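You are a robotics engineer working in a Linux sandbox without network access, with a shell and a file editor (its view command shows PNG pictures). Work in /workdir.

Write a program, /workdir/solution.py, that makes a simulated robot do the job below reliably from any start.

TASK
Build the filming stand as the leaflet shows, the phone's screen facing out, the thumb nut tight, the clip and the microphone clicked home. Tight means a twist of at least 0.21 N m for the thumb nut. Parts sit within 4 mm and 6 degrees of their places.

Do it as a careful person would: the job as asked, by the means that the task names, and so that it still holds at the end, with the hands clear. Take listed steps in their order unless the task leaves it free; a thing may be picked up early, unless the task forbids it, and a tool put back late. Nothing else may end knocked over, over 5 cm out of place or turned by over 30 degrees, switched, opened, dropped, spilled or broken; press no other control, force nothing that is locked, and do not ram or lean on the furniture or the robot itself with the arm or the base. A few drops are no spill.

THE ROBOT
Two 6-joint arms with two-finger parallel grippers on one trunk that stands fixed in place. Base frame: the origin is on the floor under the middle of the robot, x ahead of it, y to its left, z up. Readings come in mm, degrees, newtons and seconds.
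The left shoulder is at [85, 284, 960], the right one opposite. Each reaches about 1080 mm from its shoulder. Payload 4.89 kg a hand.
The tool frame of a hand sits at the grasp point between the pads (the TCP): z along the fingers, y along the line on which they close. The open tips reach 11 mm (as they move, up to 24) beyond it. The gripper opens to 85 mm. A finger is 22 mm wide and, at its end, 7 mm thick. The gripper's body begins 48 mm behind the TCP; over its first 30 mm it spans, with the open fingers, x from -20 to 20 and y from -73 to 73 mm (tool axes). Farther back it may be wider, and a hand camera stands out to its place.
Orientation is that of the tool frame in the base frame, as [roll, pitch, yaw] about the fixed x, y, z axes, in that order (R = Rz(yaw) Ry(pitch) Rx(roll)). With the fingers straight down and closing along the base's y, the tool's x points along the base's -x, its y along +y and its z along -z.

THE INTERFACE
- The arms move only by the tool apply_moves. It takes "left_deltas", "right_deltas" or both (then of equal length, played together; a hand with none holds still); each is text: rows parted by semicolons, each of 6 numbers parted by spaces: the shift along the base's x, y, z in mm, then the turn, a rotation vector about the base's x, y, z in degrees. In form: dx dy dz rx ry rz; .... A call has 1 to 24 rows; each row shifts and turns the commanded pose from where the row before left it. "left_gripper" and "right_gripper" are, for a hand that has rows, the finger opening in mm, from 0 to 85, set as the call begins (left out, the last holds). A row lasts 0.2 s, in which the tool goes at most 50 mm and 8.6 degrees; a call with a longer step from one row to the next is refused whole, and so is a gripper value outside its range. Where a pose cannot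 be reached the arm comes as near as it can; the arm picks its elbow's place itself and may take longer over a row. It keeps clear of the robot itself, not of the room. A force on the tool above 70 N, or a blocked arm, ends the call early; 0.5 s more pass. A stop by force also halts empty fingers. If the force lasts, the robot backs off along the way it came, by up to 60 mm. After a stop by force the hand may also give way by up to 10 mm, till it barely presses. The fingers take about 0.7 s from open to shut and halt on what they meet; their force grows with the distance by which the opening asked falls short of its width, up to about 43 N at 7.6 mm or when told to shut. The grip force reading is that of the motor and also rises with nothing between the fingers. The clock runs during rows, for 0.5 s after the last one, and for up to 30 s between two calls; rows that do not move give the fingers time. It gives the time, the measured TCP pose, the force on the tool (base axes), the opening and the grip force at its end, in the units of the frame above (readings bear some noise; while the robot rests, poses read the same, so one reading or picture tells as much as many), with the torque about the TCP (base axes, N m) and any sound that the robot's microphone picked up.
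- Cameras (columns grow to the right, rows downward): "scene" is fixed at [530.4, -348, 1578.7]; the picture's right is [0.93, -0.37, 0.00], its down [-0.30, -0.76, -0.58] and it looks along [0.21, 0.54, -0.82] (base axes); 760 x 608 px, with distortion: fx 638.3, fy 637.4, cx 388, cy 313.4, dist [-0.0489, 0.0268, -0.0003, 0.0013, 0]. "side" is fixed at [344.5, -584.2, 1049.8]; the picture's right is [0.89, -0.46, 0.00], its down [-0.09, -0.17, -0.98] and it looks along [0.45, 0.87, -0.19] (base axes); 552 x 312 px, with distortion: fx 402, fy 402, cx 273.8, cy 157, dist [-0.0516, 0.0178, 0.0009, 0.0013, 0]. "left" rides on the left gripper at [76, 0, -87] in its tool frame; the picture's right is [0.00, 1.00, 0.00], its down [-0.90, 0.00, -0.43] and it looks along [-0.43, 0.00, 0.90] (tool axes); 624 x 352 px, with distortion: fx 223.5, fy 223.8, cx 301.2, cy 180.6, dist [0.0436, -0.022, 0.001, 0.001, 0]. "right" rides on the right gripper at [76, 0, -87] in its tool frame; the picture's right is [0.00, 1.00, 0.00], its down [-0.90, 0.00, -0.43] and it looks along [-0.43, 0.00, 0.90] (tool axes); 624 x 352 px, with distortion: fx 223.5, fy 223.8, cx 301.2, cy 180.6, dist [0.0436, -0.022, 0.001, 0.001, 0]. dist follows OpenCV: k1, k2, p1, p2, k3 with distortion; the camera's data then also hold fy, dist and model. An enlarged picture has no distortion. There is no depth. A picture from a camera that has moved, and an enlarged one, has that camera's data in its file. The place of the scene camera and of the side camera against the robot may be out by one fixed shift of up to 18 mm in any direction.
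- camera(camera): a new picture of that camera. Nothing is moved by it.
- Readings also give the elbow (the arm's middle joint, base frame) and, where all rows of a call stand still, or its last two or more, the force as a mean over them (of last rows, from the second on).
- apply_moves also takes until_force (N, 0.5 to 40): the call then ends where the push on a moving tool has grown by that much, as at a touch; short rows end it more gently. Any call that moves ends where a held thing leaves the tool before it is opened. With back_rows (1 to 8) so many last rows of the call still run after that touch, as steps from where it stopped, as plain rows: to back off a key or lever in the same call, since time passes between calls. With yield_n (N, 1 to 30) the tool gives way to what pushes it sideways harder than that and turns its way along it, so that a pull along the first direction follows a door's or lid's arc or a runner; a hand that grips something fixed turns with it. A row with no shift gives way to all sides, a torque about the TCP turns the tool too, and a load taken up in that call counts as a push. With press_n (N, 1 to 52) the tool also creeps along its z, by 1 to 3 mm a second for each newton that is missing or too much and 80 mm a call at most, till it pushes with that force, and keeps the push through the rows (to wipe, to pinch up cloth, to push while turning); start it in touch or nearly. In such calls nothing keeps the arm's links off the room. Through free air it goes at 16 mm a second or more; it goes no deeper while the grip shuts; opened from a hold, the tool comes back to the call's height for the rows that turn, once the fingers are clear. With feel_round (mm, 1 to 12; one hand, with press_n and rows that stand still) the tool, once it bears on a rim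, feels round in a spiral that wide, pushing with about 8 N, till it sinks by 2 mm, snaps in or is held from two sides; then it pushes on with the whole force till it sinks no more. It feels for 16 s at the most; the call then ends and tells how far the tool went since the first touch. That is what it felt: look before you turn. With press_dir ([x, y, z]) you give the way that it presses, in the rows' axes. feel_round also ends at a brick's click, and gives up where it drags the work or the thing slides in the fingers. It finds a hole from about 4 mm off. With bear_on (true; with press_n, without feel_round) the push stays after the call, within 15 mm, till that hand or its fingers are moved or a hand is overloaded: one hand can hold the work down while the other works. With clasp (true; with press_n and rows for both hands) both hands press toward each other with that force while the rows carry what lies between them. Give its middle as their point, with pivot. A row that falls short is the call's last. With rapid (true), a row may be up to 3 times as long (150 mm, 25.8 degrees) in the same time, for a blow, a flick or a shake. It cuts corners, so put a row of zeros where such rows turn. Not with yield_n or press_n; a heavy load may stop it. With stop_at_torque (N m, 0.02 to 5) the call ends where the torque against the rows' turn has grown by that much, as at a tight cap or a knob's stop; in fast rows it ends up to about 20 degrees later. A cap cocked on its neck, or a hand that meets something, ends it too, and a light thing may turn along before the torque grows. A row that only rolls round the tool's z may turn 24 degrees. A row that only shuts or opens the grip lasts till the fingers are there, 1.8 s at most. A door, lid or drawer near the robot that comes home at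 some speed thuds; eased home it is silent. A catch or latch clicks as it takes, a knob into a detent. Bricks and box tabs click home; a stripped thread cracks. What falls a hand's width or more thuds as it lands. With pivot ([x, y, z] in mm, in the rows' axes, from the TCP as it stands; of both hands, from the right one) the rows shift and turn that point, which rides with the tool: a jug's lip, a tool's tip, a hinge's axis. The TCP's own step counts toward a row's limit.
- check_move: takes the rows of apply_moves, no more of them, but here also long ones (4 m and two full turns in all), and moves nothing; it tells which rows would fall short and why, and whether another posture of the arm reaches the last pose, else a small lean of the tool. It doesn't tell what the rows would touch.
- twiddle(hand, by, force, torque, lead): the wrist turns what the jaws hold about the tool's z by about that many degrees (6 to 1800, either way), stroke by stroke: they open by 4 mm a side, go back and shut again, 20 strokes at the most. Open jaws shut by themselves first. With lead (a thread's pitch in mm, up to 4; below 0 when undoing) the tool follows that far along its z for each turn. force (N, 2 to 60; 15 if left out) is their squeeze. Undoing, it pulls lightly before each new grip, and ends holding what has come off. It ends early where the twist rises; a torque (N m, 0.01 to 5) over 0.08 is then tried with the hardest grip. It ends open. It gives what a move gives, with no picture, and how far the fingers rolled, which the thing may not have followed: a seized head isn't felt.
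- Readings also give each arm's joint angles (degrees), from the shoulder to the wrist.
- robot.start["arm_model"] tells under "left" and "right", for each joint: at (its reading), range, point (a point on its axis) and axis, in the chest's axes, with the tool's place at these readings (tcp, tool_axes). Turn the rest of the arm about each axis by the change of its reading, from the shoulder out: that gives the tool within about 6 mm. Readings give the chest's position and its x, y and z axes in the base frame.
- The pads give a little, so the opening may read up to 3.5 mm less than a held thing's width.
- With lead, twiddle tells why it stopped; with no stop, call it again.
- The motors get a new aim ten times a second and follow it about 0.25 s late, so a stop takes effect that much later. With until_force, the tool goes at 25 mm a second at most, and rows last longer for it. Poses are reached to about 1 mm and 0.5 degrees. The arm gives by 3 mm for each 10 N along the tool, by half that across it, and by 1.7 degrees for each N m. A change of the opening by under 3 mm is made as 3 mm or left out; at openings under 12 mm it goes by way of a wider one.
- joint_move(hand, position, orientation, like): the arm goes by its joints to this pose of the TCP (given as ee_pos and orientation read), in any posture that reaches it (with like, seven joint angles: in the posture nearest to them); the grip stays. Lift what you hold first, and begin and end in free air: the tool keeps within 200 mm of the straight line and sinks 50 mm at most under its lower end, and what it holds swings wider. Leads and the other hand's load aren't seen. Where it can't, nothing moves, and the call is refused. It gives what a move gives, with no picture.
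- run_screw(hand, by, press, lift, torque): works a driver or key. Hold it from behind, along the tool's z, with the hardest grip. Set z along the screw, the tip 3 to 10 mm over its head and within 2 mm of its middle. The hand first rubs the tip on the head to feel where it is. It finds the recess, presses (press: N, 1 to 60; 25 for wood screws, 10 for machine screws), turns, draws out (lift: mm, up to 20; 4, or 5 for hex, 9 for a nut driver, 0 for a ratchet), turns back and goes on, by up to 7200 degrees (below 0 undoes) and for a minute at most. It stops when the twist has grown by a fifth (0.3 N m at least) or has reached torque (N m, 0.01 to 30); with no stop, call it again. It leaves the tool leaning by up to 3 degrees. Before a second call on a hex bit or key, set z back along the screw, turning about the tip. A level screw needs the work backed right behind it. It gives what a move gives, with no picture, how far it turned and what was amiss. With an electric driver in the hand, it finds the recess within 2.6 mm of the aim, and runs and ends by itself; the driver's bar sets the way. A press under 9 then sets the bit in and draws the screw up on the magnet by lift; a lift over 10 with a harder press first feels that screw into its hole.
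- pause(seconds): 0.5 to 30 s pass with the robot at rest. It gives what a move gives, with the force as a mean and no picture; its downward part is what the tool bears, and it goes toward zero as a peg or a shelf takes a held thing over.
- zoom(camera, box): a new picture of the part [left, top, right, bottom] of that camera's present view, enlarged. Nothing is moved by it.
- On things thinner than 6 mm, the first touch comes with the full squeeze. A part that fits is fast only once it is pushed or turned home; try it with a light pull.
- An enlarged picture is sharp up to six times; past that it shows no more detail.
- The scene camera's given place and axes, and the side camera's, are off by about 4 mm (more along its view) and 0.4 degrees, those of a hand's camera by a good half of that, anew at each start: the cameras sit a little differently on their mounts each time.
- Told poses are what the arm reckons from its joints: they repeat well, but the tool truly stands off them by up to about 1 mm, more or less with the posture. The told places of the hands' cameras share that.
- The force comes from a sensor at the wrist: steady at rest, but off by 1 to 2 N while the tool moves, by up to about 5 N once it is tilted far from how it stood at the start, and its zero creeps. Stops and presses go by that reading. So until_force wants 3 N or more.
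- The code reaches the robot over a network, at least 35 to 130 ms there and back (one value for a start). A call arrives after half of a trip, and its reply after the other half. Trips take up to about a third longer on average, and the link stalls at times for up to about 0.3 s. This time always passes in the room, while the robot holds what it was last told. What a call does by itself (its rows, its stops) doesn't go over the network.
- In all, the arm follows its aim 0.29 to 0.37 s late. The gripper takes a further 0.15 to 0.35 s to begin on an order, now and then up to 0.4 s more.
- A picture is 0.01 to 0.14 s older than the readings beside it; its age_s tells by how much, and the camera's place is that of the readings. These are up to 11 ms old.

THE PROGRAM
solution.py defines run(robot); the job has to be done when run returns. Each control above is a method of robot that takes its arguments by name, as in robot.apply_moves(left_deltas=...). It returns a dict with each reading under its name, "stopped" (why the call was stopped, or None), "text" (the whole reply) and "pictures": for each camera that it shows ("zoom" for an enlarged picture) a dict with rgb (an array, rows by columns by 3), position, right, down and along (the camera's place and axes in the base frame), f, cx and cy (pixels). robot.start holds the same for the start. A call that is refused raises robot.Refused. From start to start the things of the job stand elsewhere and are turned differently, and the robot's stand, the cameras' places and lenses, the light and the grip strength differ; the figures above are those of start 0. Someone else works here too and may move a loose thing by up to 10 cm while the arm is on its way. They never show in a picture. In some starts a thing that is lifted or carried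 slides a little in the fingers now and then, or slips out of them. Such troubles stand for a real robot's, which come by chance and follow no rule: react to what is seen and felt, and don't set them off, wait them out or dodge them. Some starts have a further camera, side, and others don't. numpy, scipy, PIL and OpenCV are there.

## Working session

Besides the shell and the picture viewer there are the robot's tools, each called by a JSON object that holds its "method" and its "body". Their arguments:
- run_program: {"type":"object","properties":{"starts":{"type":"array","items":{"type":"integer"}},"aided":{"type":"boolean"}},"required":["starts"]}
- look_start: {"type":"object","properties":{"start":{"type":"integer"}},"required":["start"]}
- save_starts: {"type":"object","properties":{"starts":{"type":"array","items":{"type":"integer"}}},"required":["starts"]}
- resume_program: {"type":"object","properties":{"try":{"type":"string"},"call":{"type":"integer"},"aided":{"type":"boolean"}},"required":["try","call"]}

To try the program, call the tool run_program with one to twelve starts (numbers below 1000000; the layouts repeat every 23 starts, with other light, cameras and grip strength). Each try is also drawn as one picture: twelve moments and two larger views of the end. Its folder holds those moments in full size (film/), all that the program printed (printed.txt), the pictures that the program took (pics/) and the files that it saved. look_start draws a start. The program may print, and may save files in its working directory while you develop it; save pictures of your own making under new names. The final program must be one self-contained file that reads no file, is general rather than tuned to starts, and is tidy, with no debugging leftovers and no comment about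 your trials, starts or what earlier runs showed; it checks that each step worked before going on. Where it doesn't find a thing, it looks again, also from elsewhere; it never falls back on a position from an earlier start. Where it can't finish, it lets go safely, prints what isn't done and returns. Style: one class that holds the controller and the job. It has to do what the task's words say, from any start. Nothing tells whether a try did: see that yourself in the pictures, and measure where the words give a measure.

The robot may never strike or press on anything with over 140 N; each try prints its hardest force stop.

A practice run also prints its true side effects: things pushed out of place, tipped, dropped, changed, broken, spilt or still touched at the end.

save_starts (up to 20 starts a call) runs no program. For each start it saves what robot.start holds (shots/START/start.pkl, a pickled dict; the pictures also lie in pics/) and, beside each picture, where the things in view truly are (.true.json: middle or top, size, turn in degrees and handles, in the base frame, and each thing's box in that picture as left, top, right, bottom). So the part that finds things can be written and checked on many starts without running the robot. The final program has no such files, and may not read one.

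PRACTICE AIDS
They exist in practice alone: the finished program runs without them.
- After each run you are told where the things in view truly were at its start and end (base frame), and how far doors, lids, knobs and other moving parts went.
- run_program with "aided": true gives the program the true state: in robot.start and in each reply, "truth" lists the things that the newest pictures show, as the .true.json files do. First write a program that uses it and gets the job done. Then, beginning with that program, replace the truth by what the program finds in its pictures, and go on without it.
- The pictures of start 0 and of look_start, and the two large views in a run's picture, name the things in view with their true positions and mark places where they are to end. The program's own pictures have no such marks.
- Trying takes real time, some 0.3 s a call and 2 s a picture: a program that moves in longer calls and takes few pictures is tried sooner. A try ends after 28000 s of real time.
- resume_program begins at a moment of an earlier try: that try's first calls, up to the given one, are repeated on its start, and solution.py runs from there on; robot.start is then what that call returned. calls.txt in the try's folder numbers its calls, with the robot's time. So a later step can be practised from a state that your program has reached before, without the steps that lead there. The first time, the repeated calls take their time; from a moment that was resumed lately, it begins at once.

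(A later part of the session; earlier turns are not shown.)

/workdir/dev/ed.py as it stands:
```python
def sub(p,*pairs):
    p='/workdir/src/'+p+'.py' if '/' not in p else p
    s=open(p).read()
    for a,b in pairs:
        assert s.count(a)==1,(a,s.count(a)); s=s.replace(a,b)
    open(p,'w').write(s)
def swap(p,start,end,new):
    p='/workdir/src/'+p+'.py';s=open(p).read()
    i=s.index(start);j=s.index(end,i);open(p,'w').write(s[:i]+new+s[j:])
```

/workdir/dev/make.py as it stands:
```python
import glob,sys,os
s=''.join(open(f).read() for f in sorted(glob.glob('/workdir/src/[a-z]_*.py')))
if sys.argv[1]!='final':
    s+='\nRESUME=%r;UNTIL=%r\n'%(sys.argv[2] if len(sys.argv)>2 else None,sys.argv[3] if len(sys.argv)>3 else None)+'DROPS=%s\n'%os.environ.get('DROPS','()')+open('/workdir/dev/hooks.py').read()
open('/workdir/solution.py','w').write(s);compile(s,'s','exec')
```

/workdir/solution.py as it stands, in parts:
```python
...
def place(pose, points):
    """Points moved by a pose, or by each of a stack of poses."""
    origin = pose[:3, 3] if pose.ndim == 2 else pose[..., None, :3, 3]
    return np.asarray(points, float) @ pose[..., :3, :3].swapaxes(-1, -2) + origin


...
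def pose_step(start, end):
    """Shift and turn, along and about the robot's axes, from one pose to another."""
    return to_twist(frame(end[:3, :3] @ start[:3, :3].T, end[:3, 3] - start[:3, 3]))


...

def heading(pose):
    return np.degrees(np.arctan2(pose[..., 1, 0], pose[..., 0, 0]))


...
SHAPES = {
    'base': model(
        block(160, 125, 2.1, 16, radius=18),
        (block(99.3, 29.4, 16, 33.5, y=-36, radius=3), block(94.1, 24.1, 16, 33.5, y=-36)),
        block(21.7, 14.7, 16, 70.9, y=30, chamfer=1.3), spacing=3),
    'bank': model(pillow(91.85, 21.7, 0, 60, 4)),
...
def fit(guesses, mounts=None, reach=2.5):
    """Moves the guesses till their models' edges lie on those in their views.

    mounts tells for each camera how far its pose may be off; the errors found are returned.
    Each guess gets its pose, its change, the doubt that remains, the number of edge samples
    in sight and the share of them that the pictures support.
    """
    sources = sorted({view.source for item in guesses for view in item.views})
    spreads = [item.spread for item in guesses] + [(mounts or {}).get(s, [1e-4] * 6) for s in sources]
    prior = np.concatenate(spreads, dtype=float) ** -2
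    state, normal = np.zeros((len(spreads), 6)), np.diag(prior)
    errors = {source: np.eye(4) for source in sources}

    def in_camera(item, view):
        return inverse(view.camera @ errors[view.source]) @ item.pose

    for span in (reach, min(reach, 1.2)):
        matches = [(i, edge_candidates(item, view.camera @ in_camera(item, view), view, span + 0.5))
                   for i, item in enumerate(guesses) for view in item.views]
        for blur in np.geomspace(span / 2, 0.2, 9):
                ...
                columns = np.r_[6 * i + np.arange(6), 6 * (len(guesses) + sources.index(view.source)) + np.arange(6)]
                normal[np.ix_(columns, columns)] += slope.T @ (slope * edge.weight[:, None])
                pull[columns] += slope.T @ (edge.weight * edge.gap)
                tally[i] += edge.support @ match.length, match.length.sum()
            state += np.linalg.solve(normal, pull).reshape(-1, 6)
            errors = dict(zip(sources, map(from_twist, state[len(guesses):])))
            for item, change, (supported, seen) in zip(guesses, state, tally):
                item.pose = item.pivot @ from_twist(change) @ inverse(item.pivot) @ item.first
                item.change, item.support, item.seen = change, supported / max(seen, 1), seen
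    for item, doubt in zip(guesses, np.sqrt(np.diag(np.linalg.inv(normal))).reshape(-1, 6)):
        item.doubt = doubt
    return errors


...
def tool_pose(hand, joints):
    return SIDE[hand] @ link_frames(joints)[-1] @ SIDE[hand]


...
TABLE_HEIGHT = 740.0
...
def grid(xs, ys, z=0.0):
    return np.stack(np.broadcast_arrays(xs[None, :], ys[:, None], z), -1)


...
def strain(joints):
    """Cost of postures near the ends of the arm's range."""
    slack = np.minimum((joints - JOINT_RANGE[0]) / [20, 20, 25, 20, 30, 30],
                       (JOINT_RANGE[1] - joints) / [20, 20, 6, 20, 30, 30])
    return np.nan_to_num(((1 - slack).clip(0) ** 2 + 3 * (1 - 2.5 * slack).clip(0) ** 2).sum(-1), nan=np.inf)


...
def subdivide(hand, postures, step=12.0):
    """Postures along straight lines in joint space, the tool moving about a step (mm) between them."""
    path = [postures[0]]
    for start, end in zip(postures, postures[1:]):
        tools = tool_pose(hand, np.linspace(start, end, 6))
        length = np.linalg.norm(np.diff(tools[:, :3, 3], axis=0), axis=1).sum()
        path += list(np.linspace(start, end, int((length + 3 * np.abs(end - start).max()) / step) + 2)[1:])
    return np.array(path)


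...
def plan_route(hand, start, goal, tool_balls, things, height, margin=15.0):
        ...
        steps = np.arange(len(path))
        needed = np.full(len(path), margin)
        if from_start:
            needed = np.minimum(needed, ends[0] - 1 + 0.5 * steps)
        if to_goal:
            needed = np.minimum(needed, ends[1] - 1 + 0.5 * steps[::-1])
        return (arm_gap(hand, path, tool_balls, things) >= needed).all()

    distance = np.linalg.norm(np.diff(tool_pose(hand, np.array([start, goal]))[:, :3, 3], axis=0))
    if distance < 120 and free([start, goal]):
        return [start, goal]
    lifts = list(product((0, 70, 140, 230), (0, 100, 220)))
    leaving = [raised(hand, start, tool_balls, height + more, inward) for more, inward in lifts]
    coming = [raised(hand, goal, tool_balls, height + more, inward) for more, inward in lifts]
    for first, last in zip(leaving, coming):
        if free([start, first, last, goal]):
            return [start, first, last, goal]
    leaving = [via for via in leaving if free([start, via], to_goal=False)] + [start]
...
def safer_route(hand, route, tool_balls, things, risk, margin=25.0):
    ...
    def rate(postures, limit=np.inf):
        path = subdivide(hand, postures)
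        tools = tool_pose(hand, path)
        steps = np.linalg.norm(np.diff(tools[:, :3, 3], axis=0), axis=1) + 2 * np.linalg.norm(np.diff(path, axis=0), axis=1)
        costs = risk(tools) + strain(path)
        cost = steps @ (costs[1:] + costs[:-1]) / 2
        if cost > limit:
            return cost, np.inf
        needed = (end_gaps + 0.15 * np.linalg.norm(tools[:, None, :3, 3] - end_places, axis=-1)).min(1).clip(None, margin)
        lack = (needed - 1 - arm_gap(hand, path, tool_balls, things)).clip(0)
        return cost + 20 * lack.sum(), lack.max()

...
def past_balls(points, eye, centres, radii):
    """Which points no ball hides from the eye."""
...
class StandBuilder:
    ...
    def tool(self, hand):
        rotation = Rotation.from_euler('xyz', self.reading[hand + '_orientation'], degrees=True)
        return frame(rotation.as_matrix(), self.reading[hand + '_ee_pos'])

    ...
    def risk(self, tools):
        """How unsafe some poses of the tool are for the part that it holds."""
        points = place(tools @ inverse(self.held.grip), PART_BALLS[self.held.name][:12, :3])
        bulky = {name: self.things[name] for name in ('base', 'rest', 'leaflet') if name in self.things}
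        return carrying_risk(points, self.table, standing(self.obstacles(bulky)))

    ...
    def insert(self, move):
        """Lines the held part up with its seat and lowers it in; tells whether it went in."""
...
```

```bash
cd /workdir && cat src/f_find.py; sed -n 292,303p src/z_job.py
```

```text
# ---------------------------------------------------------------- finding things

TABLE_HEIGHT = 740.0
# The least share of a model's edges that a picture has to bear out.
SUPPORTED = 0.35
# Ranges of hue, saturation and brightness, the table's colour counting as white.
PALE, DARK = ((-140, 220), (0, 0.25), (0.45, 9)), ((-140, 220), (0, 0.25), (0, 0.72))
COLOURS = {
    'base': DARK, 'cradle': DARK, 'mic': DARK, 'pole': PALE, 'leaflet': PALE,
    'light': ((-140, 220), (0, 0.7), (0.2, 9)),
    'bar': ((-140, -50), (0.04, 0.25), (0.3, 9)), 'bank': ((-35, 26), (0.15, 0.8), (0.3, 9)),
    'nut': ((12, 36), (0.6, 9), (0, 9)), 'clip': ((61, 110), (0.24, 9), (0, 9)),
    'foam': ((-75, -35), (0.3, 9), (0, 9)), 'battery': ((135, 190), (0.25, 9), (0, 0.85)),
    'filter': ((38, 62), (0.55, 9), (0, 9)), 'rest': ((42, 72), (0.15, 0.85), (0, 9)),
    'phone': [((-140, 220), (0, 0.35), (0, 0.58)), ((-140, -90), (0.2, 0.8), (0, 9))]}
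# Points inside each thing at which its colour is looked for; the first one leads the search.
CORES = {
    'base': [(0, 0, 9), (60, 40, 9), (-60, 40, 9), (60, -40, 9), (-60, -40, 9)],
    'bank': [(0, 0, 30), (32, 0, 30), (-32, 0, 30)], 'pole': [(0, 0, 60), (0, 0, 20), (0, 0, 105)],
    'bar': [(0, 0, 6), (50, 25, 6), (-50, 25, 6), (95, 25, 6), (-95, 25, 6)],
    'nut': [(0, 0, 9), (10, 0, 12), (-10, 0, 12), (0, 10, 12), (0, -10, 12)],
    'cradle': [(0, 0, 15), (0, 9.5, 55), (0, 9.5, 90), (50, 0, 20), (-50, 0, 20)],
    'phone': [(0, 0, 35), (45, 0, 45), (-45, 0, 25)], 'clip': [(0, -3, 7), (8, -8, 7), (-8, -8, 7)],
    'light': [(0, 0, 20), (0, -8, 62)], 'battery': [(0, 0, 25), (0, 0, 12), (0, 0, 45)],
    'filter': [(0, 0, 40), (22, 0, 50), (-22, 0, 50)], 'mic': [(0, 0, 35), (0, 0, 7), (0, 0, 50)],
    'foam': [(0, 0, 22), (0, 0, 36)], 'leaflet': [(0, 0, 130), (100, 0, 280), (190, 0, 280)],
    'rest': [(0, 0, 14), (45, 29, 14), (-45, 29, 14), (45, -30, 14), (-45, -30, 14)]}
# The turn about z after which a thing looks the same; 0 for round things.
PERIODS = {name: 360 for name in CORES} | {'nut': 0, 'mic': 0, 'foam': 0} | dict.fromkeys(
    ('bank', 'pole', 'battery', 'filter'), 180)


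def grid(xs, ys, z=0.0):
    return np.stack(np.broadcast_arrays(xs[None, :], ys[:, None], z), -1)


def patch(middle):
    """Points on the table top round a spot."""
    return grid(np.linspace(-130, 130, 5) + middle[0], np.linspace(-130, 130, 5) + middle[1], TABLE_HEIGHT).reshape(-1, 3)


def top_view(view, points):
    """For a grid of points: which way the light grows there (x, y; of length up to 1), and whether they show."""
    light = np.log(tone_at(view, project(view, points)[0]).min(2) + 20)
    slope = np.stack(np.gradient(cv2.GaussianBlur(light, (0, 0), 1.5))[::-1], -1)
    slope /= np.linalg.norm(slope, axis=-1, keepdims=True) + 0.025
    seen = cv2.erode(in_sight(view, points).astype(np.uint8), np.ones((7, 7)))
    return np.dstack([slope * seen[..., None], seen]).astype(np.float32)


def outline_scores(top, angle, length, depth):
    """Per cell of a turned top view, how well it shows a bright rectangle of these half sides round that cell."""
    warp = cv2.getRotationMatrix2D((len(top) / 2,) * 2, angle, 1)
    turned = cv2.warpAffine(top, warp, top.shape[:2])
    scores = 0
    for direction, axis, offset, side in (warp[0], 1, length, (1, 2 * depth)), (warp[1], 0, depth, (2 * length, 1)):
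        for sign in 1, -1:
            edges = turned @ np.r_[sign * direction[:2], -0.3].astype(np.float32)
            scores += np.roll(cv2.boxFilter(edges, -1, side, normalize=False), sign * offset, axis)
    return scores


def find_table(fixed, views, cell=6.0):
    """Pose of the table top, by the view of the fixed camera, which may be off its place, and some others."""
    axis = np.arange(-2100, 2100, cell)
    points = grid(axis, axis, TABLE_HEIGHT)
    tops = top_view(fixed, points), sum(top_view(view, points) for view in views)
    sides = (SHAPES['table'].corners.max(0)[:2] / cell).round().astype(int)
    found = []
    for angle in np.arange(-180, 0, 1.0):
        rough, exact = (outline_scores(top, angle, *sides) for top in tops)
        scores = exact + 0.2 * rough + 0.8 * cv2.dilate(rough, np.ones((11, 11)))
        row, column = np.unravel_index(scores.argmax(), scores.shape)
        found.append((scores.max(), turn('z', angle) @ shift(axis[column], axis[row], TABLE_HEIGHT)))
    return max(found, key=lambda result: result[0])[1]


def table_white(view, table):
    """The colour of the table top in a view."""
    points = place(table, grid(np.arange(-650, 650, 20), np.arange(-340, 340, 20))).reshape(-1, 3)
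    points = points[in_sight(view, points)]
    return np.median(tone_at(view, project(view, points)[0]), axis=0) if len(points) > 200 else None


def colour_at(view, pixels):
    """Hue, saturation and brightness against the table's colour."""
    red, green, blue = np.moveaxis(tone_at(view, pixels) / view.white + 0.08, -1, 0)
    mean, x, y = (red + green + blue) / 3, red - green, (red + green) / 2 - blue
    return np.stack([(np.degrees(np.arctan2(y, x)) + 140) % 360 - 140, np.hypot(x, y) / mean, mean - 0.08], -1)


def has_colour(name, view, pixels):
    colour, ranges = colour_at(view, pixels)[..., None, :], np.reshape(COLOURS[name], (-1, 3, 2))
    return ((colour >= ranges[..., 0]) & (colour <= ranges[..., 1])).all(-1).any(-1)


def edge_field(tone):
    """Per pixel, the strength (0 to 255) of the edge through it and twice the angle of its normal."""
    xx, xy, yy, level = np.zeros((4, *tone.shape[:2]), np.float32)
    for channel in cv2.split(tone):
        dx, dy = (cv2.Sobel(channel, cv2.CV_32F, i, 1 - i, scale=1 / 800) for i in (1, 0))
        xx += dx * dx
        xy += dx * dy
        yy += dy * dy
        level += channel
    contrast = np.sqrt((xx + yy) / 3) / (level / 300 + 25)
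    strength = contrast ** 2 / (contrast ** 2 + (0.012 + 2 * np.median(contrast[::2, ::2])) ** 2)
    strength *= 255 * (contrast / (cv2.dilate(contrast, np.ones((3, 3))) + 1e-9)) ** 2
    return strength, np.arctan2(2 * xy, xx - yy)


def edge_map(view, scale, tolerance):
    """Strength of the edges of eight directions near each pixel, and the map's pixels per picture pixel.

    scale: the picture's pixels per millimetre; tolerance: how near (mm) an edge has to be.
    """
    shrink = min(1.0, 0.7 ** np.round(np.log(scale * tolerance / 2.5) / -np.log(0.7)))
    size = 2 * int(np.clip(round(scale * shrink * tolerance), 1, 4)) + 1
    if (shrink, size) not in view.maps:
        strength, angle = edge_field(cv2.resize(view.tone, None, fx=shrink, fy=shrink, interpolation=cv2.INTER_AREA))
        disc = cv2.getStructuringElement(cv2.MORPH_ELLIPSE, (size, size))
        layers = (strength * np.cos(angle - np.float32(i * np.pi / 4)).clip(0) ** 2 for i in range(8))
        layers = [cv2.resize(cv2.dilate(layer.astype(np.uint8), disc), None, fx=0.5, fy=0.5) for layer in layers]
        view.maps = dict(list(view.maps.items())[-3:])
        view.maps[shrink, size] = cv2.merge([cv2.addWeighted(layers[i], 1, layers[i - 4], -0.35, 0) for i in range(8)])
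    return view.maps[shrink, size], shrink / 2


def edge_templates(shape, eyes, count=48):
    """For each eye (in the shape's frame): rows of (point, tangent) spread over the edges in sight."""
    rays = unit(eyes - shape.middle)
    keys = (np.round(np.degrees(np.arccos(rays[:, 2])) / 15) * 100
            + np.round(np.degrees(np.arctan2(rays[:, 1], rays[:, 0])) / 15) % 24).astype(int)
    keys, index = np.unique(keys, return_inverse=True)
    for key in set(keys) - set(shape.templates):
        ray = (turn('z', 15 * (key % 100) + 0.5) @ turn('y', 15 * (key // 100) + 0.5))[:3, 2]
        rows = visible(shape, shape.middle + 500 * ray)
        length = np.cumsum(shape.weight[rows] * np.linalg.norm(np.cross(shape.tangent[rows], ray), axis=1))
        rows = rows[np.searchsorted(length, (np.arange(count) + 0.5) / count * length[-1])]
        shape.templates[key] = np.c_[shape.point[rows], shape.tangent[rows]].astype(np.float32)
    return np.array([shape.templates[key] for key in keys])[index]


def open_depth(view, name):
    """Per pixel, the depth up to which neither the robot nor another known thing is in the way."""
    depths, (right, down, along, height) = view.cover.astype(np.float32), view.camera[2]
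    for other, pose in without(view.things, name).items():
        for solid, _ in SHAPES[other].bodies:
            corners = place(pose, solid.corners)
            pixels, depth = project(view, corners)
            low, high = (limit.clip(0, view.size).astype(int) for limit in (pixels.min(0), pixels.max(0) + 2))
            if depth.min() > 20 and (high > low).all():
                part = depths[low[1]:high[1], low[0]:high[0]]
                mask = cv2.fillConvexPoly(np.zeros(part.shape, np.uint8), contour(pixels - low), 1) > 0
                x, y = ((np.arange(low[i], high[i]) - view.centre[i]) / view.f for i in (0, 1))
                above = (corners[:, 2].max() + 3 - height) / np.minimum(right * x + down * y[:, None] + along, -0.05)
                before = max(depth.min() - 15, 0.6 * depth.max())
                np.minimum(part, np.clip(above, before, max(before, depth.max())), out=part, where=mask)
    depths[[0, -1]] = depths[:, [0, -1]] = 0
    return depths


def view_evidence(name, poses, view, depths, tolerance):
    """For each pose: how well a view bears it out (0 to 1), and how much that view counts."""
    in_camera = (inverse(view.camera) @ poses).astype(np.float32)
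    rows = edge_templates(SHAPES[name], inverse(in_camera)[:, :3, 3])
    back = in_camera[:, :3, :3].swapaxes(1, 2)
    points, tangents = rows[..., :3] @ back + in_camera[:, None, :3, 3], rows[..., 3:] @ back
    depth = np.maximum(points[..., 2], 1)
    flat = points[..., :2] / depth[..., None]
    along = tangents[..., :2] - flat * tangents[..., 2:]
    direction = (np.arctan2(along[..., 1], along[..., 0]) * (8 / np.pi) + 12.5).astype(int) % 8
    pixels = (view.centre + view.f * flat).astype(np.float32)
    seen = depth < sample(depths, pixels)
    if not seen.any():
        return np.zeros(len(poses)), np.zeros(len(poses))
    scale = view.f / np.median(depth[seen][::7])
    layers, shrink = edge_map(view, scale, tolerance)
    column, row = (((pixels[..., i] + 0.5) * shrink).clip(0, layers.shape[1 - i] - 1).astype(int) for i in (0, 1))
    edges = (layers[row, column, direction] * seen).sum(1) / (255 * seen.sum(1).clip(1))
    pixels, depth = project(view, place(poses, CORES[name]))
    shown = depth < sample(depths, pixels)
    colour = ((has_colour(name, view, pixels) & shown).sum(1) + 0.25) / (shown.sum(1) + 0.5)
    return edges * (0.3 + 0.7 * np.minimum(1.4 * colour, 1)), seen.mean(1) ** 2 * min(scale, 2.0)


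def evidence(name, poses, views, tolerance=1.5, keep=None):
    """How well the views bear out each pose of a thing, and how much of it they show.

    With keep, poses that fall behind are dropped view by view, down to that many.
    """
    total, weight, alive = np.zeros(len(poses)), np.zeros(len(poses)), np.arange(len(poses))
    for view in views:
        depths = open_depth(view, name)
        for part in np.array_split(alive, len(alive) // 2000 + 1):
            score, share = view_evidence(name, poses[part], view, depths, tolerance)
            total[part] += score * share
            weight[part] += share
        if keep and len(alive) > keep:
            outlook, judged = total[alive] / (weight[alive] + 0.01), weight[alive] > 0.3
            if judged.any():
                alive = alive[~judged | (outlook >= min(np.quantile(outlook[judged], 0.6), 0.35))]
    scores = np.zeros(len(poses))
    scores[alive] = total[alive] / (weight[alive] + 0.15)
    return scores, weight


def resting_poses(name):
    """The ways in which a part can lie on z = 0; the way it is mounted comes first if it can stand so."""
    shape, period = SHAPES[name], PERIODS[name]
    corners = shape.corners - np.average(shape.boxes[:, :3], axis=0, weights=shape.boxes[:, 3:6].prod(1))
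    downs, poses = [], []
    for down in sorted(convex(corners).planes[:, :3], key=lambda normal: normal[2]):
        if period == 0:
            down = np.array([np.hypot(*down[:2]), 0, down[2]])
        axis = unit(np.cross(down, (0, 0, -1)) + (0, 1e-9, 0))
        pose = from_twist(np.r_[0, 0, 0, axis * np.degrees(np.arccos(np.clip(-down[2], -1, 1)))])
        around = np.arange(90, 450, 30 if period else 180)
        tipped = turn('z', around) @ turn('x', 5) @ turn('z', -around) @ pose
        stable = place(tipped, corners)[..., 2].min(1).max() < place(pose, corners)[:, 2].min()
        twins = (down, down * [-1, -1, 1]) if period == 180 else (down,)
        if stable and all(twin @ other < 0.96 for twin in twins for other in downs):
            downs.append(down)
            poses.append(shift(z=-place(pose, shape.corners)[:, 2].min()) @ pose)
    return poses


RESTING = {name: resting_poses(name) for name in CORES if name != 'leaflet'}


def table_poses(name, resting, spots, views, cell):
    """Poses of a thing at those spots (x, y) where the views show its colour and some edges."""
    core = place(resting, CORES[name][0])
    points = np.c_[spots, np.full(len(spots), TABLE_HEIGHT + core[2])]
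    votes, weight = np.zeros(len(spots)), np.zeros(len(spots))
    for view in views:
        pixels, depth = project(view, points)
        seen = depth < sample(open_depth(view, name), pixels)
        if seen.any():
            scale = view.f / np.median(depth[seen])
            nearby = pixels[:, None] + 4 * scale * np.array([(0, 0), (1, 0), (-1, 0), (0, 1), (0, -1)])
            layers, shrink = edge_map(view, scale, cell)
            busy = cv2.dilate(layers.max(2), np.ones((int(24 * scale * shrink) + 1,) * 2)) > 110
            votes += seen * has_colour(name, view, nearby).any(1) * (0.5 + 0.5 * sample(busy, pixels * shrink))
            weight += seen
    share = votes / (weight + 0.1)
    best = np.argsort(-share)[:8000]
    best = best[share[best] > 0.55]
    upright = lean(resting) < 1 or lean(resting) > 179
    period = PERIODS[name] if upright else 360
    radius = np.linalg.norm(place(resting, SHAPES[name].corners)[:, :2] - core[:2], axis=1).max()
    yaws = np.arange(0, max(period, 1), min(np.degrees(1.4 * cell / radius), 15))
    turned = turn('z', yaws) @ shift(*-core) @ resting
    return np.matmul(shift(*points[best].T[:, :, None]), turned, dtype=np.float32).reshape(-1, 4, 4)


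LEVEL = np.array([4, 4, 0.1, 0.05, 0.05, 6])
TIPPED = np.array([4, 4, 1, 1.5, 1.5, 6])
PROPPED = np.array([4, 4, 4, 5, 5, 6])
SLOTTED = np.array([3, 3, 0.2, 2, 0.05, 1.5])
# The parts that stand in the rest, and how far from its middle their slots are.
SLOTS = {'phone': -20.0, 'filter': 19.5}
# Where (x, z) the phone's back has its lenses and the battery's faces have their print.
MARKS = {'phone': (np.linspace(-64, -26, 14), np.linspace(43, 61, 7)),
         'battery': (np.linspace(-13, 13, 27), np.linspace(38, 46, 9))}
# How things are laid out, if not simply upright on the table.
AS_LAID_OUT = {'leaflet': [shift(z=3) @ turn('x', -29.5)], 'mic': RESTING['mic'][:2], 'phone': [], 'filter': []}
# Shaky ways to stand in which a part may be left by a fall.
ON_EDGE = {'phone': [np.eye(4)]}


def slotted(name, pose):
    return name in SLOTS and abs(pose[2, 1]) < 0.35


def play(name, pose):
    """How far a loose thing may be off a pose found for it."""
    if slotted(name, pose):
        return SLOTTED
    return TIPPED if lean(pose) > 1 else LEVEL


def front_runners(name, poses, views, cell, count):
    """Those of some rough poses that the views bear out best, no two of them alike."""
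    corners = SHAPES[name].corners
    scores = evidence(name, poses, views, 0.8 * cell, keep=12000)[0]
    order = np.argsort(-scores)[:50 * count]
    order = order[scores[order] >= 0.75 * scores.max()]
    marks = place(poses[order], corners[spread_out(corners, 6)])
    chosen, free = [], np.ones(len(order), bool)
    while free.any() and len(chosen) < count:
        chosen.append(free.argmax())
        free &= np.linalg.norm(marks - marks[chosen[-1]], axis=-1).max(1) > 2.2 * cell
    return poses[order[chosen]].astype(float)


def best_pose(name, poses, views, spread, cell, mounts=None, pivot=None):
    """The pose near one of some rough ones that the views bear out best, and its score."""
    if not len(poses):
        return None, 0.0
    found = [guess(name, pose, spread, views, pivot) for pose in front_runners(name, poses, views, cell, 6)]
    for item in found:
        fit([item], mounts, reach=cell)
    poses = np.array([item.pose for item in found])
    scores, shown = evidence(name, poses, views, 0.5 * cell)
    scores += np.array([item.support for item in found]) * shown / (shown + 0.2)
    return poses[scores.argmax()], scores.max() / 2


def propped_pose(name, poses, views, mounts=None):
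    """Like best_pose, for a thing that may lean on others: it is shaken into place in ever smaller steps."""
    shape, chance = SHAPES[name], np.random.default_rng(0)
    middle, corners = shift(*shape.middle), shape.corners[spread_out(shape.corners, 24)]
    angles = np.degrees(1 / np.hypot(np.roll(shape.half, 1), np.roll(shape.half, 2)))
    for step in (7, 6, 5, 4, 3, 2.5, 2) if len(poses) else ():
        best = front_runners(name, poses, views, step / 2 + 2, 16)
        shakes = from_twist(step * chance.normal(0, 1, (4000 // len(best), 6)) * np.r_[0.6, 0.6, 0.6, angles])
        poses = np.vstack([best, (best[:, None] @ middle @ shakes @ inverse(middle)).reshape(-1, 4, 4)])
        poses = shift(z=(TABLE_HEIGHT - place(poses, corners)[..., 2].min(1)).clip(0)) @ poses
    return best_pose(name, poses, views, PROPPED, 3.0, mounts)


def likeliest(name, expected, others, spread, views, pivot, mounts, shape=None):
    """A guess at an expected pose, unless the views plainly speak for one near some others."""
    kept, rival = (guess(name, pose, spread, views, pivot, shape)
                   for pose in (expected, best_pose(name, others, views, spread, 3.0, mounts, pivot)[0]))
    for item in kept, rival:
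        fit([item], mounts, reach=3)
    plain = rival.support > kept.support + 0.04 + 6 / (kept.seen + 10)
    return guess(name, rival.pose if plain else expected, spread, views, pivot, shape)


def refuted(item):
    """Whether the views show enough of a guess's place to tell that the thing isn't there."""
    return item.seen > 40 and item.support < SUPPORTED


def slot_poses(name, rest, alongs, acrosses, tips, on_end):
    """Poses of a flat part that stands in the rest; the phone may also stand on end."""
    rolls = (0, 90, -90) if on_end and name == 'phone' else (0,)
    along, across, tipped, facing, roll = np.array(list(product(alongs, acrosses, tips, (0, 180), rolls)), float).T
    middle, half = SHAPES[name].middle, SHAPES[name].half
    return (rest @ shift(along, across, 6) @ turn('x', tipped) @ turn('z', facing)
            @ shift(z=np.where(roll, half[0], half[2])) @ turn('y', roll) @ shift(*-middle))


def flipped(name, pose, axis, angle=180):
    """A pose turned about an axis through the part's middle."""
    middle = shift(*SHAPES[name].middle)
    return pose @ middle @ turn(axis, angle) @ inverse(middle)


def face_colours(name, pose, view, xs, zs):
    """How squarely a view faces a part's front (below 0: its back), and the colours of a grid on that face."""
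    eye = view.camera[:3, 3]
    facing = -unit(place(inverse(pose), eye) - SHAPES[name].middle)[1]
    points = place(pose, grid(xs, zs, -SHAPES[name].half[1] * np.sign(facing)).reshape(-1, 3)[:, [0, 2, 1]])
    seen = in_sight(view, points) & unblocked(points, eye, without(view.things, name))
    if abs(facing) < 0.35 or seen.mean() < 0.3:
        return 0.0, np.ones((1, 3))
    return facing * seen.mean(), tone_at(view, project(view, points[seen])[0]) / view.white


def screen_votes(pose, view):
    """From 1, where a view plainly shows the phone's screen to be in front, to -1 for its blue back."""
    facing, colours = face_colours('phone', pose, view, np.linspace(-66, 66, 12), np.linspace(30, 63, 5))
    return facing * np.clip(1 - np.percentile(colours[:, 2] - colours[:, 0], 80) / 0.03, -1, 1)


def top_votes(name, pose, view):
    """From 1, where a view plainly shows a part's mark at the end where it belongs, to -1 for the other end."""
    (facing, here), (other, there) = (face_colours(name, end, view, *MARKS[name])
                                      for end in (pose, flipped(name, pose, 'y')))
    if name == 'phone' and facing > 0:
        return 0.0
    here, there = (np.ptp(np.percentile(np.log(colours[:, 0] + 0.05), (10, 90))) for colours in (here, there))
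    return min(abs(facing), abs(other)) * np.clip((here - there) / 0.25, -1, 1)


def camera_shift(view, names):
    """The sideways shift of a view's camera that lays some known things onto their images."""
    steps = np.arange(-27.0, 28, 1.5)
    shifts = shift(*grid(steps, steps).reshape(-1, 3).T)
    total = 0
    for name in names:
        poses = view.camera @ inverse(shifts) @ inverse(view.camera) @ view.things[name]
        total += evidence(name, poses, [view], 2.5)[0] * np.linalg.norm(SHAPES[name].half) ** 0.5
    return shifts[np.argmax(total)]


def find_clutter(views, table, cell=10.0):
    """Boxes (table frame) around whatever else stands on the table: what all views show as not bare."""
    heights = np.arange(8, 150, 12.0)
    local = np.stack([grid(np.arange(-650, 651, cell), np.arange(-340, 341, cell), z) for z in heights])
    points = place(table, local.reshape(-1, 3))
    taken, bare = np.zeros(len(points)), np.zeros(len(points))
    for view in views:
        pixels, depth = project(view, points)
        eye = place(inverse(table), view.camera[:3, 3])
        behind = eye + (local - eye) * eye[2] / (eye[2] - local[..., 2:])
        on_table = (np.abs(behind[..., :2]) < SHAPES['table'].half[:2] - 15).all(-1).ravel()
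        seen = on_table & (sample(open_depth(view, None), pixels) > depth + 300)
        _, saturation, brightness = colour_at(view, pixels).T
        plain = (saturation < 0.15) & (brightness > 0.5)
        taken += seen & ~plain
        bare += seen & plain
    taken, bare = taken.reshape(local.shape[:3]), bare.reshape(local.shape[:3])
    filled = (taken >= 2) & (bare <= 0.2 * taken)
    # Glare can make a flat thing look bare from one side.
    filled[0] |= binary_opening(taken[0] >= bare[0].clip(1), np.ones((4, 4)))
    tops = (filled * (heights[:, None, None] + 12)).max(0) * filled[:4].any(0)
    count, labels = cv2.connectedComponents((tops > 0).astype(np.uint8))
    clutter = []
    for label in range(1, count):
        middles, half = local[0][labels == label], tops[labels == label] / 2
        if filled[:, labels == label].sum() >= 25:
            sizes = np.full((len(half), 2), cell)
            clutter.append(obstacle(np.c_[middles[:, :2], half, sizes, half, sizes[:, 0]]))
    return clutter

    def search(self, name, views, around=None, radius=0.0, fallen=False, mounts=None):
        """The best pose for a thing on the table, or near a point of it, and its score."""
        cell = 10.0 if name == 'leaflet' else 5.0 if around is None else 4.0
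        spots = place(self.table, grid(np.arange(-670, 670, cell), np.arange(-355, 355, cell))).reshape(-1, 3)[:, :2]
        if around is not None:
            spots = spots[np.linalg.norm(spots - around[:2], axis=1) < radius]
        if self.clutter is not UNSURVEYED:
            points = np.c_[spots, np.full(len(spots), TABLE_HEIGHT + 40)]
            spots = spots[clearance(points[:, None], 0.0, [(shape, self.table) for shape in self.clutter]) > -4]
        found, rough = [(None, 0.0)], [np.zeros((0, 4, 4))]
        fallen = fallen and name in SEATS
```

```bash
cd /workdir && awk 'length>120{print FILENAME":"FNR": "$0}' src/*.py; python - <<'E'
import ast,glob,re,collections
s=''.join(open(f).read() for f in sorted(glob.glob('src/[a-z]_*.py')))
t=ast.parse(s)
words=collections.Counter(re.findall(r'[A-Za-z_]\w*',s))
print('once:',[n.name for n in ast.walk(t) if isinstance(n,ast.FunctionDef) and words[n.name]<2],
 [x.id for n in t.body if isinstance(n,ast.Assign) for x in ast.walk(n) if isinstance(x,ast.Name) and isinstance(x.ctx,ast.Store) and words[x.id]<2])
st={n.attr for n in ast.walk(t) if isinstance(n,ast.Attribute) and isinstance(n.ctx,ast.Store)}|{k.arg for n in ast.walk(t) if isinstance(n,ast.Call) and getattr(n.func,'id','')=='SimpleNamespace' for k in n.keywords}
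ld={n.attr for n in ast.walk(t) if isinstance(n,ast.Attribute) and isinstance(n.ctx,ast.Load)}
print('attrs never read',st-ld)
for f in ast.walk(t):
    if isinstance(f,ast.FunctionDef):
        names=[n for n in ast.walk(f) if isinstance(n,ast.Name)]
        loads={n.id for n in names if isinstance(n.ctx,ast.Load)}
        un=[a.arg for a in f.args.args if a.arg not in loads and a.arg!='self']+[n.id for n in names if isinstance(n.ctx,ast.Store) and n.id not in loads and n.id!='_']
        if un: print(f.name,un)
E
```

```text
src/f_find.py:41:     return grid(np.linspace(-130, 130, 5) + middle[0], np.linspace(-130, 130, 5) + middle[1], TABLE_HEIGHT).reshape(-1, 3)
src/g_plan.py:129:         steps = np.linalg.norm(np.diff(tools[:, :3, 3], axis=0), axis=1) + 2 * np.linalg.norm(np.diff(path, axis=0), axis=1)
src/g_plan.py:134:         needed = (end_gaps + 0.15 * np.linalg.norm(tools[:, None, :3, 3] - end_places, axis=-1)).min(1).clip(None, margin)
src/z_job.py:181:             reached = np.argmin([np.linalg.norm(pose_step(pose, self.tool(hand)) * [1, 1, 1, 5, 5, 5]) for pose in poses])
src/z_job.py:269:             costs[i] += 4 * np.mean(seen[i] & ~(past_balls(points, eyes[i], *balls) & past_balls(points, eyes[i], *own)))
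src/z_job.py:426:         face = place(pose, grid(np.linspace(-width, width, 4), np.linspace(0, 2 * height, 3)).reshape(-1, 3)[:, [0, 2, 1]])
once: ['__init__'] []
attrs never read {None, 'doubt', 'change'}
```

```bash
cd /workdir && grep -n "grid(" src/*.py | cut -c1-190; grep -n "1, 1, 1, [0-9]" src/*.py | cut -c1-170; grep -n "doubt\|\.change" dev/*.py | head
```

```text
src/f_find.py:35:def grid(xs, ys, z=0.0):
src/f_find.py:41:    return grid(np.linspace(-130, 130, 5) + middle[0], np.linspace(-130, 130, 5) + middle[1], TABLE_HEIGHT).reshape(-1, 3)
src/f_find.py:68:    points = grid(axis, axis, TABLE_HEIGHT)
src/f_find.py:82:    points = place(table, grid(np.arange(-650, 650, 20), np.arange(-340, 340, 20))).reshape(-1, 3)
src/f_find.py:359:    points = place(pose, grid(xs, zs, -SHAPES[name].half[1] * np.sign(facing)).reshape(-1, 3)[:, [0, 2, 1]])
src/f_find.py:385:    shifts = shift(*grid(steps, steps).reshape(-1, 3).T)
src/f_find.py:396:    local = np.stack([grid(np.arange(-650, 651, cell), np.arange(-340, 341, cell), z) for z in heights])
src/h_grip.py:243:    plate = grid(np.linspace(-72, 72, 9), np.linspace(-55, 55, 7), 8).reshape(-1, 3)
src/z_job.py:286:            area = grid(np.linspace(-280, 280, 6) + across, np.linspace(-330, 150, 5)).reshape(-1, 3)
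src/z_job.py:296:        spots = place(self.table, grid(np.arange(-670, 670, cell), np.arange(-355, 355, cell))).reshape(-1, 3)[:, :2]
src/z_job.py:426:        face = place(pose, grid(np.linspace(-width, width, 4), np.linspace(0, 2 * height, 3)).reshape(-1, 3)[:, [0, 2, 1]])
src/z_job.py:181:            reached = np.argmin([np.linalg.norm(pose_step(pose, self.tool(hand)) * [1, 1, 1, 5, 5, 5]) for pose in poses])
src/z_job.py:699:        spots.sort(key=lambda spot: np.linalg.norm(pose_step(origin, spot) * [1, 1, 1, 3, 3, 3]))
dev/cal1.py:10:    print(n,r.support,r.change,to_twist(r.mount),time.time()-t)
dev/cal1.py:14:        print('   ',round(q.support,2),q.change)
dev/dims.py:59:    print(n,'%.2f'%r.support,r.change,np.array([q.support for q in rs]))
dev/e5.py:125:        """Makes sure which face of the phone is its screen and, if in doubt, which end of a part is its top."""
dev/mech.py:50:        r=fit(SHAPES[n],[v],P,spread,reach=2.5);print('  see',n,'sup %.2f'%r.support,r.change,'doubt',r.doubt,flush=True)
dev/mech.py:54:        r=fit(SHAPES[n],[v],P,(2,.4,2,.3,3,.5),reach=2.5,pivot=T);print('  held',n,'sup %.2f'%r.support,r.change,'doubt',r.doubt,flush=True)
```

```bash
cd /workdir && python - <<'E'
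import sys; sys.path.insert(0,'dev')
from ed import *
sub('a_head',("""def heading(pose):""",'''def pose_distance(start, end, lever):
    """How far two poses are apart, a degree counting as lever millimetres."""
    return np.linalg.norm(pose_step(start, end) * np.repeat([1, lever], 3))


def strides(points):
    """The distances from each of some points to the next."""
    return np.linalg.norm(np.diff(points, axis=0), axis=1)


def heading(pose):'''))
sub('f_find',("""def patch(middle):
    \"\"\"Points on the table top round a spot.\"\"\"
    return grid(np.linspace(-130, 130, 5) + middle[0], np.linspace(-130, 130, 5) + middle[1], TABLE_HEIGHT).reshape(-1, 3)
""","""def mesh(xs, ys, z=0.0):
    \"\"\"The points of a grid as a list.\"\"\"
    return grid(xs, ys, z).reshape(-1, 3)


def patch(middle):
    \"\"\"Points on the table top round a spot.\"\"\"
    return mesh(np.linspace(-130, 130, 5) + middle[0], np.linspace(-130, 130, 5) + middle[1], TABLE_HEIGHT)
"""),
("place(table, grid(np.arange(-650, 650, 20), np.arange(-340, 340, 20))).reshape(-1, 3)","place(table, mesh(np.arange(-650, 650, 20), np.arange(-340, 340, 20)))"),
("grid(xs, zs, -SHAPES[name].half[1] * np.sign(facing)).reshape(-1, 3)[","mesh(xs, zs, -SHAPES[name].half[1] * np.sign(facing))["),
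("grid(steps, steps).reshape(-1, 3).T","mesh(steps, steps).T"))
sub('h_grip',("grid(np.linspace(-72, 72, 9), np.linspace(-55, 55, 7), 8).reshape(-1, 3)","mesh(np.linspace(-72, 72, 9), np.linspace(-55, 55, 7), 8)"))
sub('z_job',("grid(np.linspace(-280, 280, 6) + across, np.linspace(-330, 150, 5)).reshape(-1, 3)","mesh(np.linspace(-280, 280, 6) + across, np.linspace(-330, 150, 5))"),
("grid(np.arange(-670, 670, cell), np.arange(-355, 355, cell))).reshape(-1, 3)[:, :2]","mesh(np.arange(-670, 670, cell), np.arange(-355, 355, cell)))[:, :2]"),
("grid(np.linspace(-width, width, 4), np.linspace(0, 2 * height, 3)).reshape(-1, 3)[","mesh(np.linspace(-width, width, 4), np.linspace(0, 2 * height, 3))["),
("np.linalg.norm(pose_step(pose, self.tool(hand)) * [1, 1, 1, 5, 5, 5])","pose_distance(pose, self.tool(hand), 5)"),
("np.linalg.norm(pose_step(origin, spot) * [1, 1, 1, 3, 3, 3])","pose_distance(origin, spot, 3)"),
("""            costs[i] += 4 * np.mean(seen[i] & ~(past_balls(points, eyes[i], *balls) & past_balls(points, eyes[i], *own)))
""","""            clear = past_balls(points, eyes[i], *balls) & past_balls(points, eyes[i], *own)
            costs[i] += 4 * np.mean(seen[i] & ~clear)
"""))
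sub('g_plan',("""        steps = np.linalg.norm(np.diff(tools[:, :3, 3], axis=0), axis=1) + 2 * np.linalg.norm(np.diff(path, axis=0), axis=1)
        costs = risk(tools) + strain(path)
        cost = steps @ (costs[1:] + costs[:-1]) / 2
""","""        costs = risk(tools) + strain(path)
        cost = (strides(tools[:, :3, 3]) + 2 * strides(path)) @ (costs[1:] + costs[:-1]) / 2
"""),
("""        needed = (end_gaps + 0.15 * np.linalg.norm(tools[:, None, :3, 3] - end_places, axis=-1)).min(1).clip(None, margin)
""","""        from_ends = np.linalg.norm(tools[:, None, :3, 3] - end_places, axis=-1)
        needed = (end_gaps + 0.15 * from_ends).min(1).clip(None, margin)
"""),
("""        tools = tool_pose(hand, np.linspace(start, end, 6))
        length = np.linalg.norm(np.diff(tools[:, :3, 3], axis=0), axis=1).sum()
""","""        length = strides(tool_pose(hand, np.linspace(start, end, 6))[:, :3, 3]).sum()
"""),
("""    distance = np.linalg.norm(np.diff(tool_pose(hand, np.array([start, goal]))[:, :3, 3], axis=0))
    if distance < 120 and""","""    if strides(tool_pose(hand, np.array([start, goal]))[:, :3, 3])[0] < 120 and"""))
sub('d_fit',("""    Each guess gets its pose, its change, the doubt that remains, the number of edge samples
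    in sight and the share of them that the pictures support.
""","""    Each guess gets its pose, the number of edge samples in sight and the share of them that the pictures support.
"""),
("    state, normal = np.zeros((len(spreads), 6)), np.diag(prior)\n","    state = np.zeros((len(spreads), 6))\n"),
("""                item.change, item.support, item.seen = change, supported / max(seen, 1), seen
    for item, doubt in zip(guesses, np.sqrt(np.diag(np.linalg.inv(normal))).reshape(-1, 6)):
        item.doubt = doubt
""","""                item.support, item.seen = supported / max(seen, 1), seen
"""))
E
awk 'length>120{print FILENAME":"FNR": "$0}' src/*.py; python dev/make.py final && python - <<'E'
import re
s=open('/workdir/solution.py').read()
for m in re.finditer(r'\n+# -{20,}.*\n',s): print(repr(m.group(0)[:8]), m.group(0).strip()[60:], len(m.group(0))-len(m.group(0).lstrip('\n')))
E
OMP_NUM_THREADS=1 timeout 500 python dev/t48.py '030_start46/state_*' | tail -15
```

```text
'\n\n\n# ---' ------ rigid motions 3
'\n\n\n# ---' ------ solid models 3
'\n\n# ----' ------ the parts 2
'\n\n\n# ---' ------ fitting models to pictures 3
'\n\n\n# ---' ------ the arms 3
'\n\n\n# ---' ------ finding things 3
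'\n\n\n# ---' ------ keeping clear 3
'\n\n\n# ---' ------ choosing grips 3
'\n\n\n# ---' ------ the job 3
030_start46/state_bank_55.pkl 0.0s 3.7s rows 19 risk 86 mean 4.5 gap 30/30 | rows 15 risk 28 mean 1.9 gap 25/30
030_start46/state_bar_143.pkl 0.0s 4.1s rows 19 risk 97 mean 5.1 gap 26/30 | rows 17 risk 80 mean 4.7 gap 24/30
030_start46/state_battery_381.pkl 0.2s 5.4s rows 39 risk 377 mean 9.7 gap 7/7 | rows 30 risk 89 mean 3.0 gap 7/7
030_start46/state_clip_299.pkl 0.3s 8.8s rows 30 risk 305 mean 10.2 gap 19/19 | rows 35 risk 136 mean 3.9 gap 19/19
030_start46/state_cradle_230.pkl 0.0s 3.5s rows 12 risk 48 mean 4.0 gap 30/30 | rows 12 risk 43 mean 3.6 gap 25/30
030_start46/state_filter_416.pkl 0.0s 6.5s rows 25 risk 179 mean 7.2 gap 25/25 | rows 21 risk 128 mean 6.1 gap 24/25
030_start46/state_foam_518.pkl 0.3s 6.2s rows 25 risk 266 mean 10.6 gap 12/12 | rows 16 risk 118 mean 7.4 gap 12/12
030_start46/state_light_347.pkl 0.0s 3.7s rows 15 risk 56 mean 3.7 gap 21/21 | rows 14 risk 46 mean 3.3 gap 21/21
030_start46/state_mic_471.pkl 0.1s 7.1s rows 40 risk 238 mean 6.0 gap 25/30 | rows 29 risk 81 mean 2.8 gap 25/30
030_start46/state_nut_200.pkl 0.0s 3.8s rows 16 risk 66 mean 4.1 gap 29/30 | rows 14 risk 56 mean 4.0 gap 24/30
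030_start46/state_phone_264.pkl 0.9s 7.2s rows 42 risk 364 mean 8.7 gap -1/-1 | rows 35 risk 85 mean 2.4 gap -1/-1
030_start46/state_pole_89.pkl 0.0s 4.5s rows 25 risk 94 mean 3.8 gap 30/30 | rows 22 risk 42 mean 1.9 gap 24/30
```

```bash
cd /workdir && sed -i '1s/^$/\n/' src/c_parts.py && head -4 src/c_parts.py && python dev/make.py dev
```

```text
# ---------------------------------------------------------------- the parts
# Each part stands on z = 0 the way it is mounted, its length along x and its front toward -y.
```

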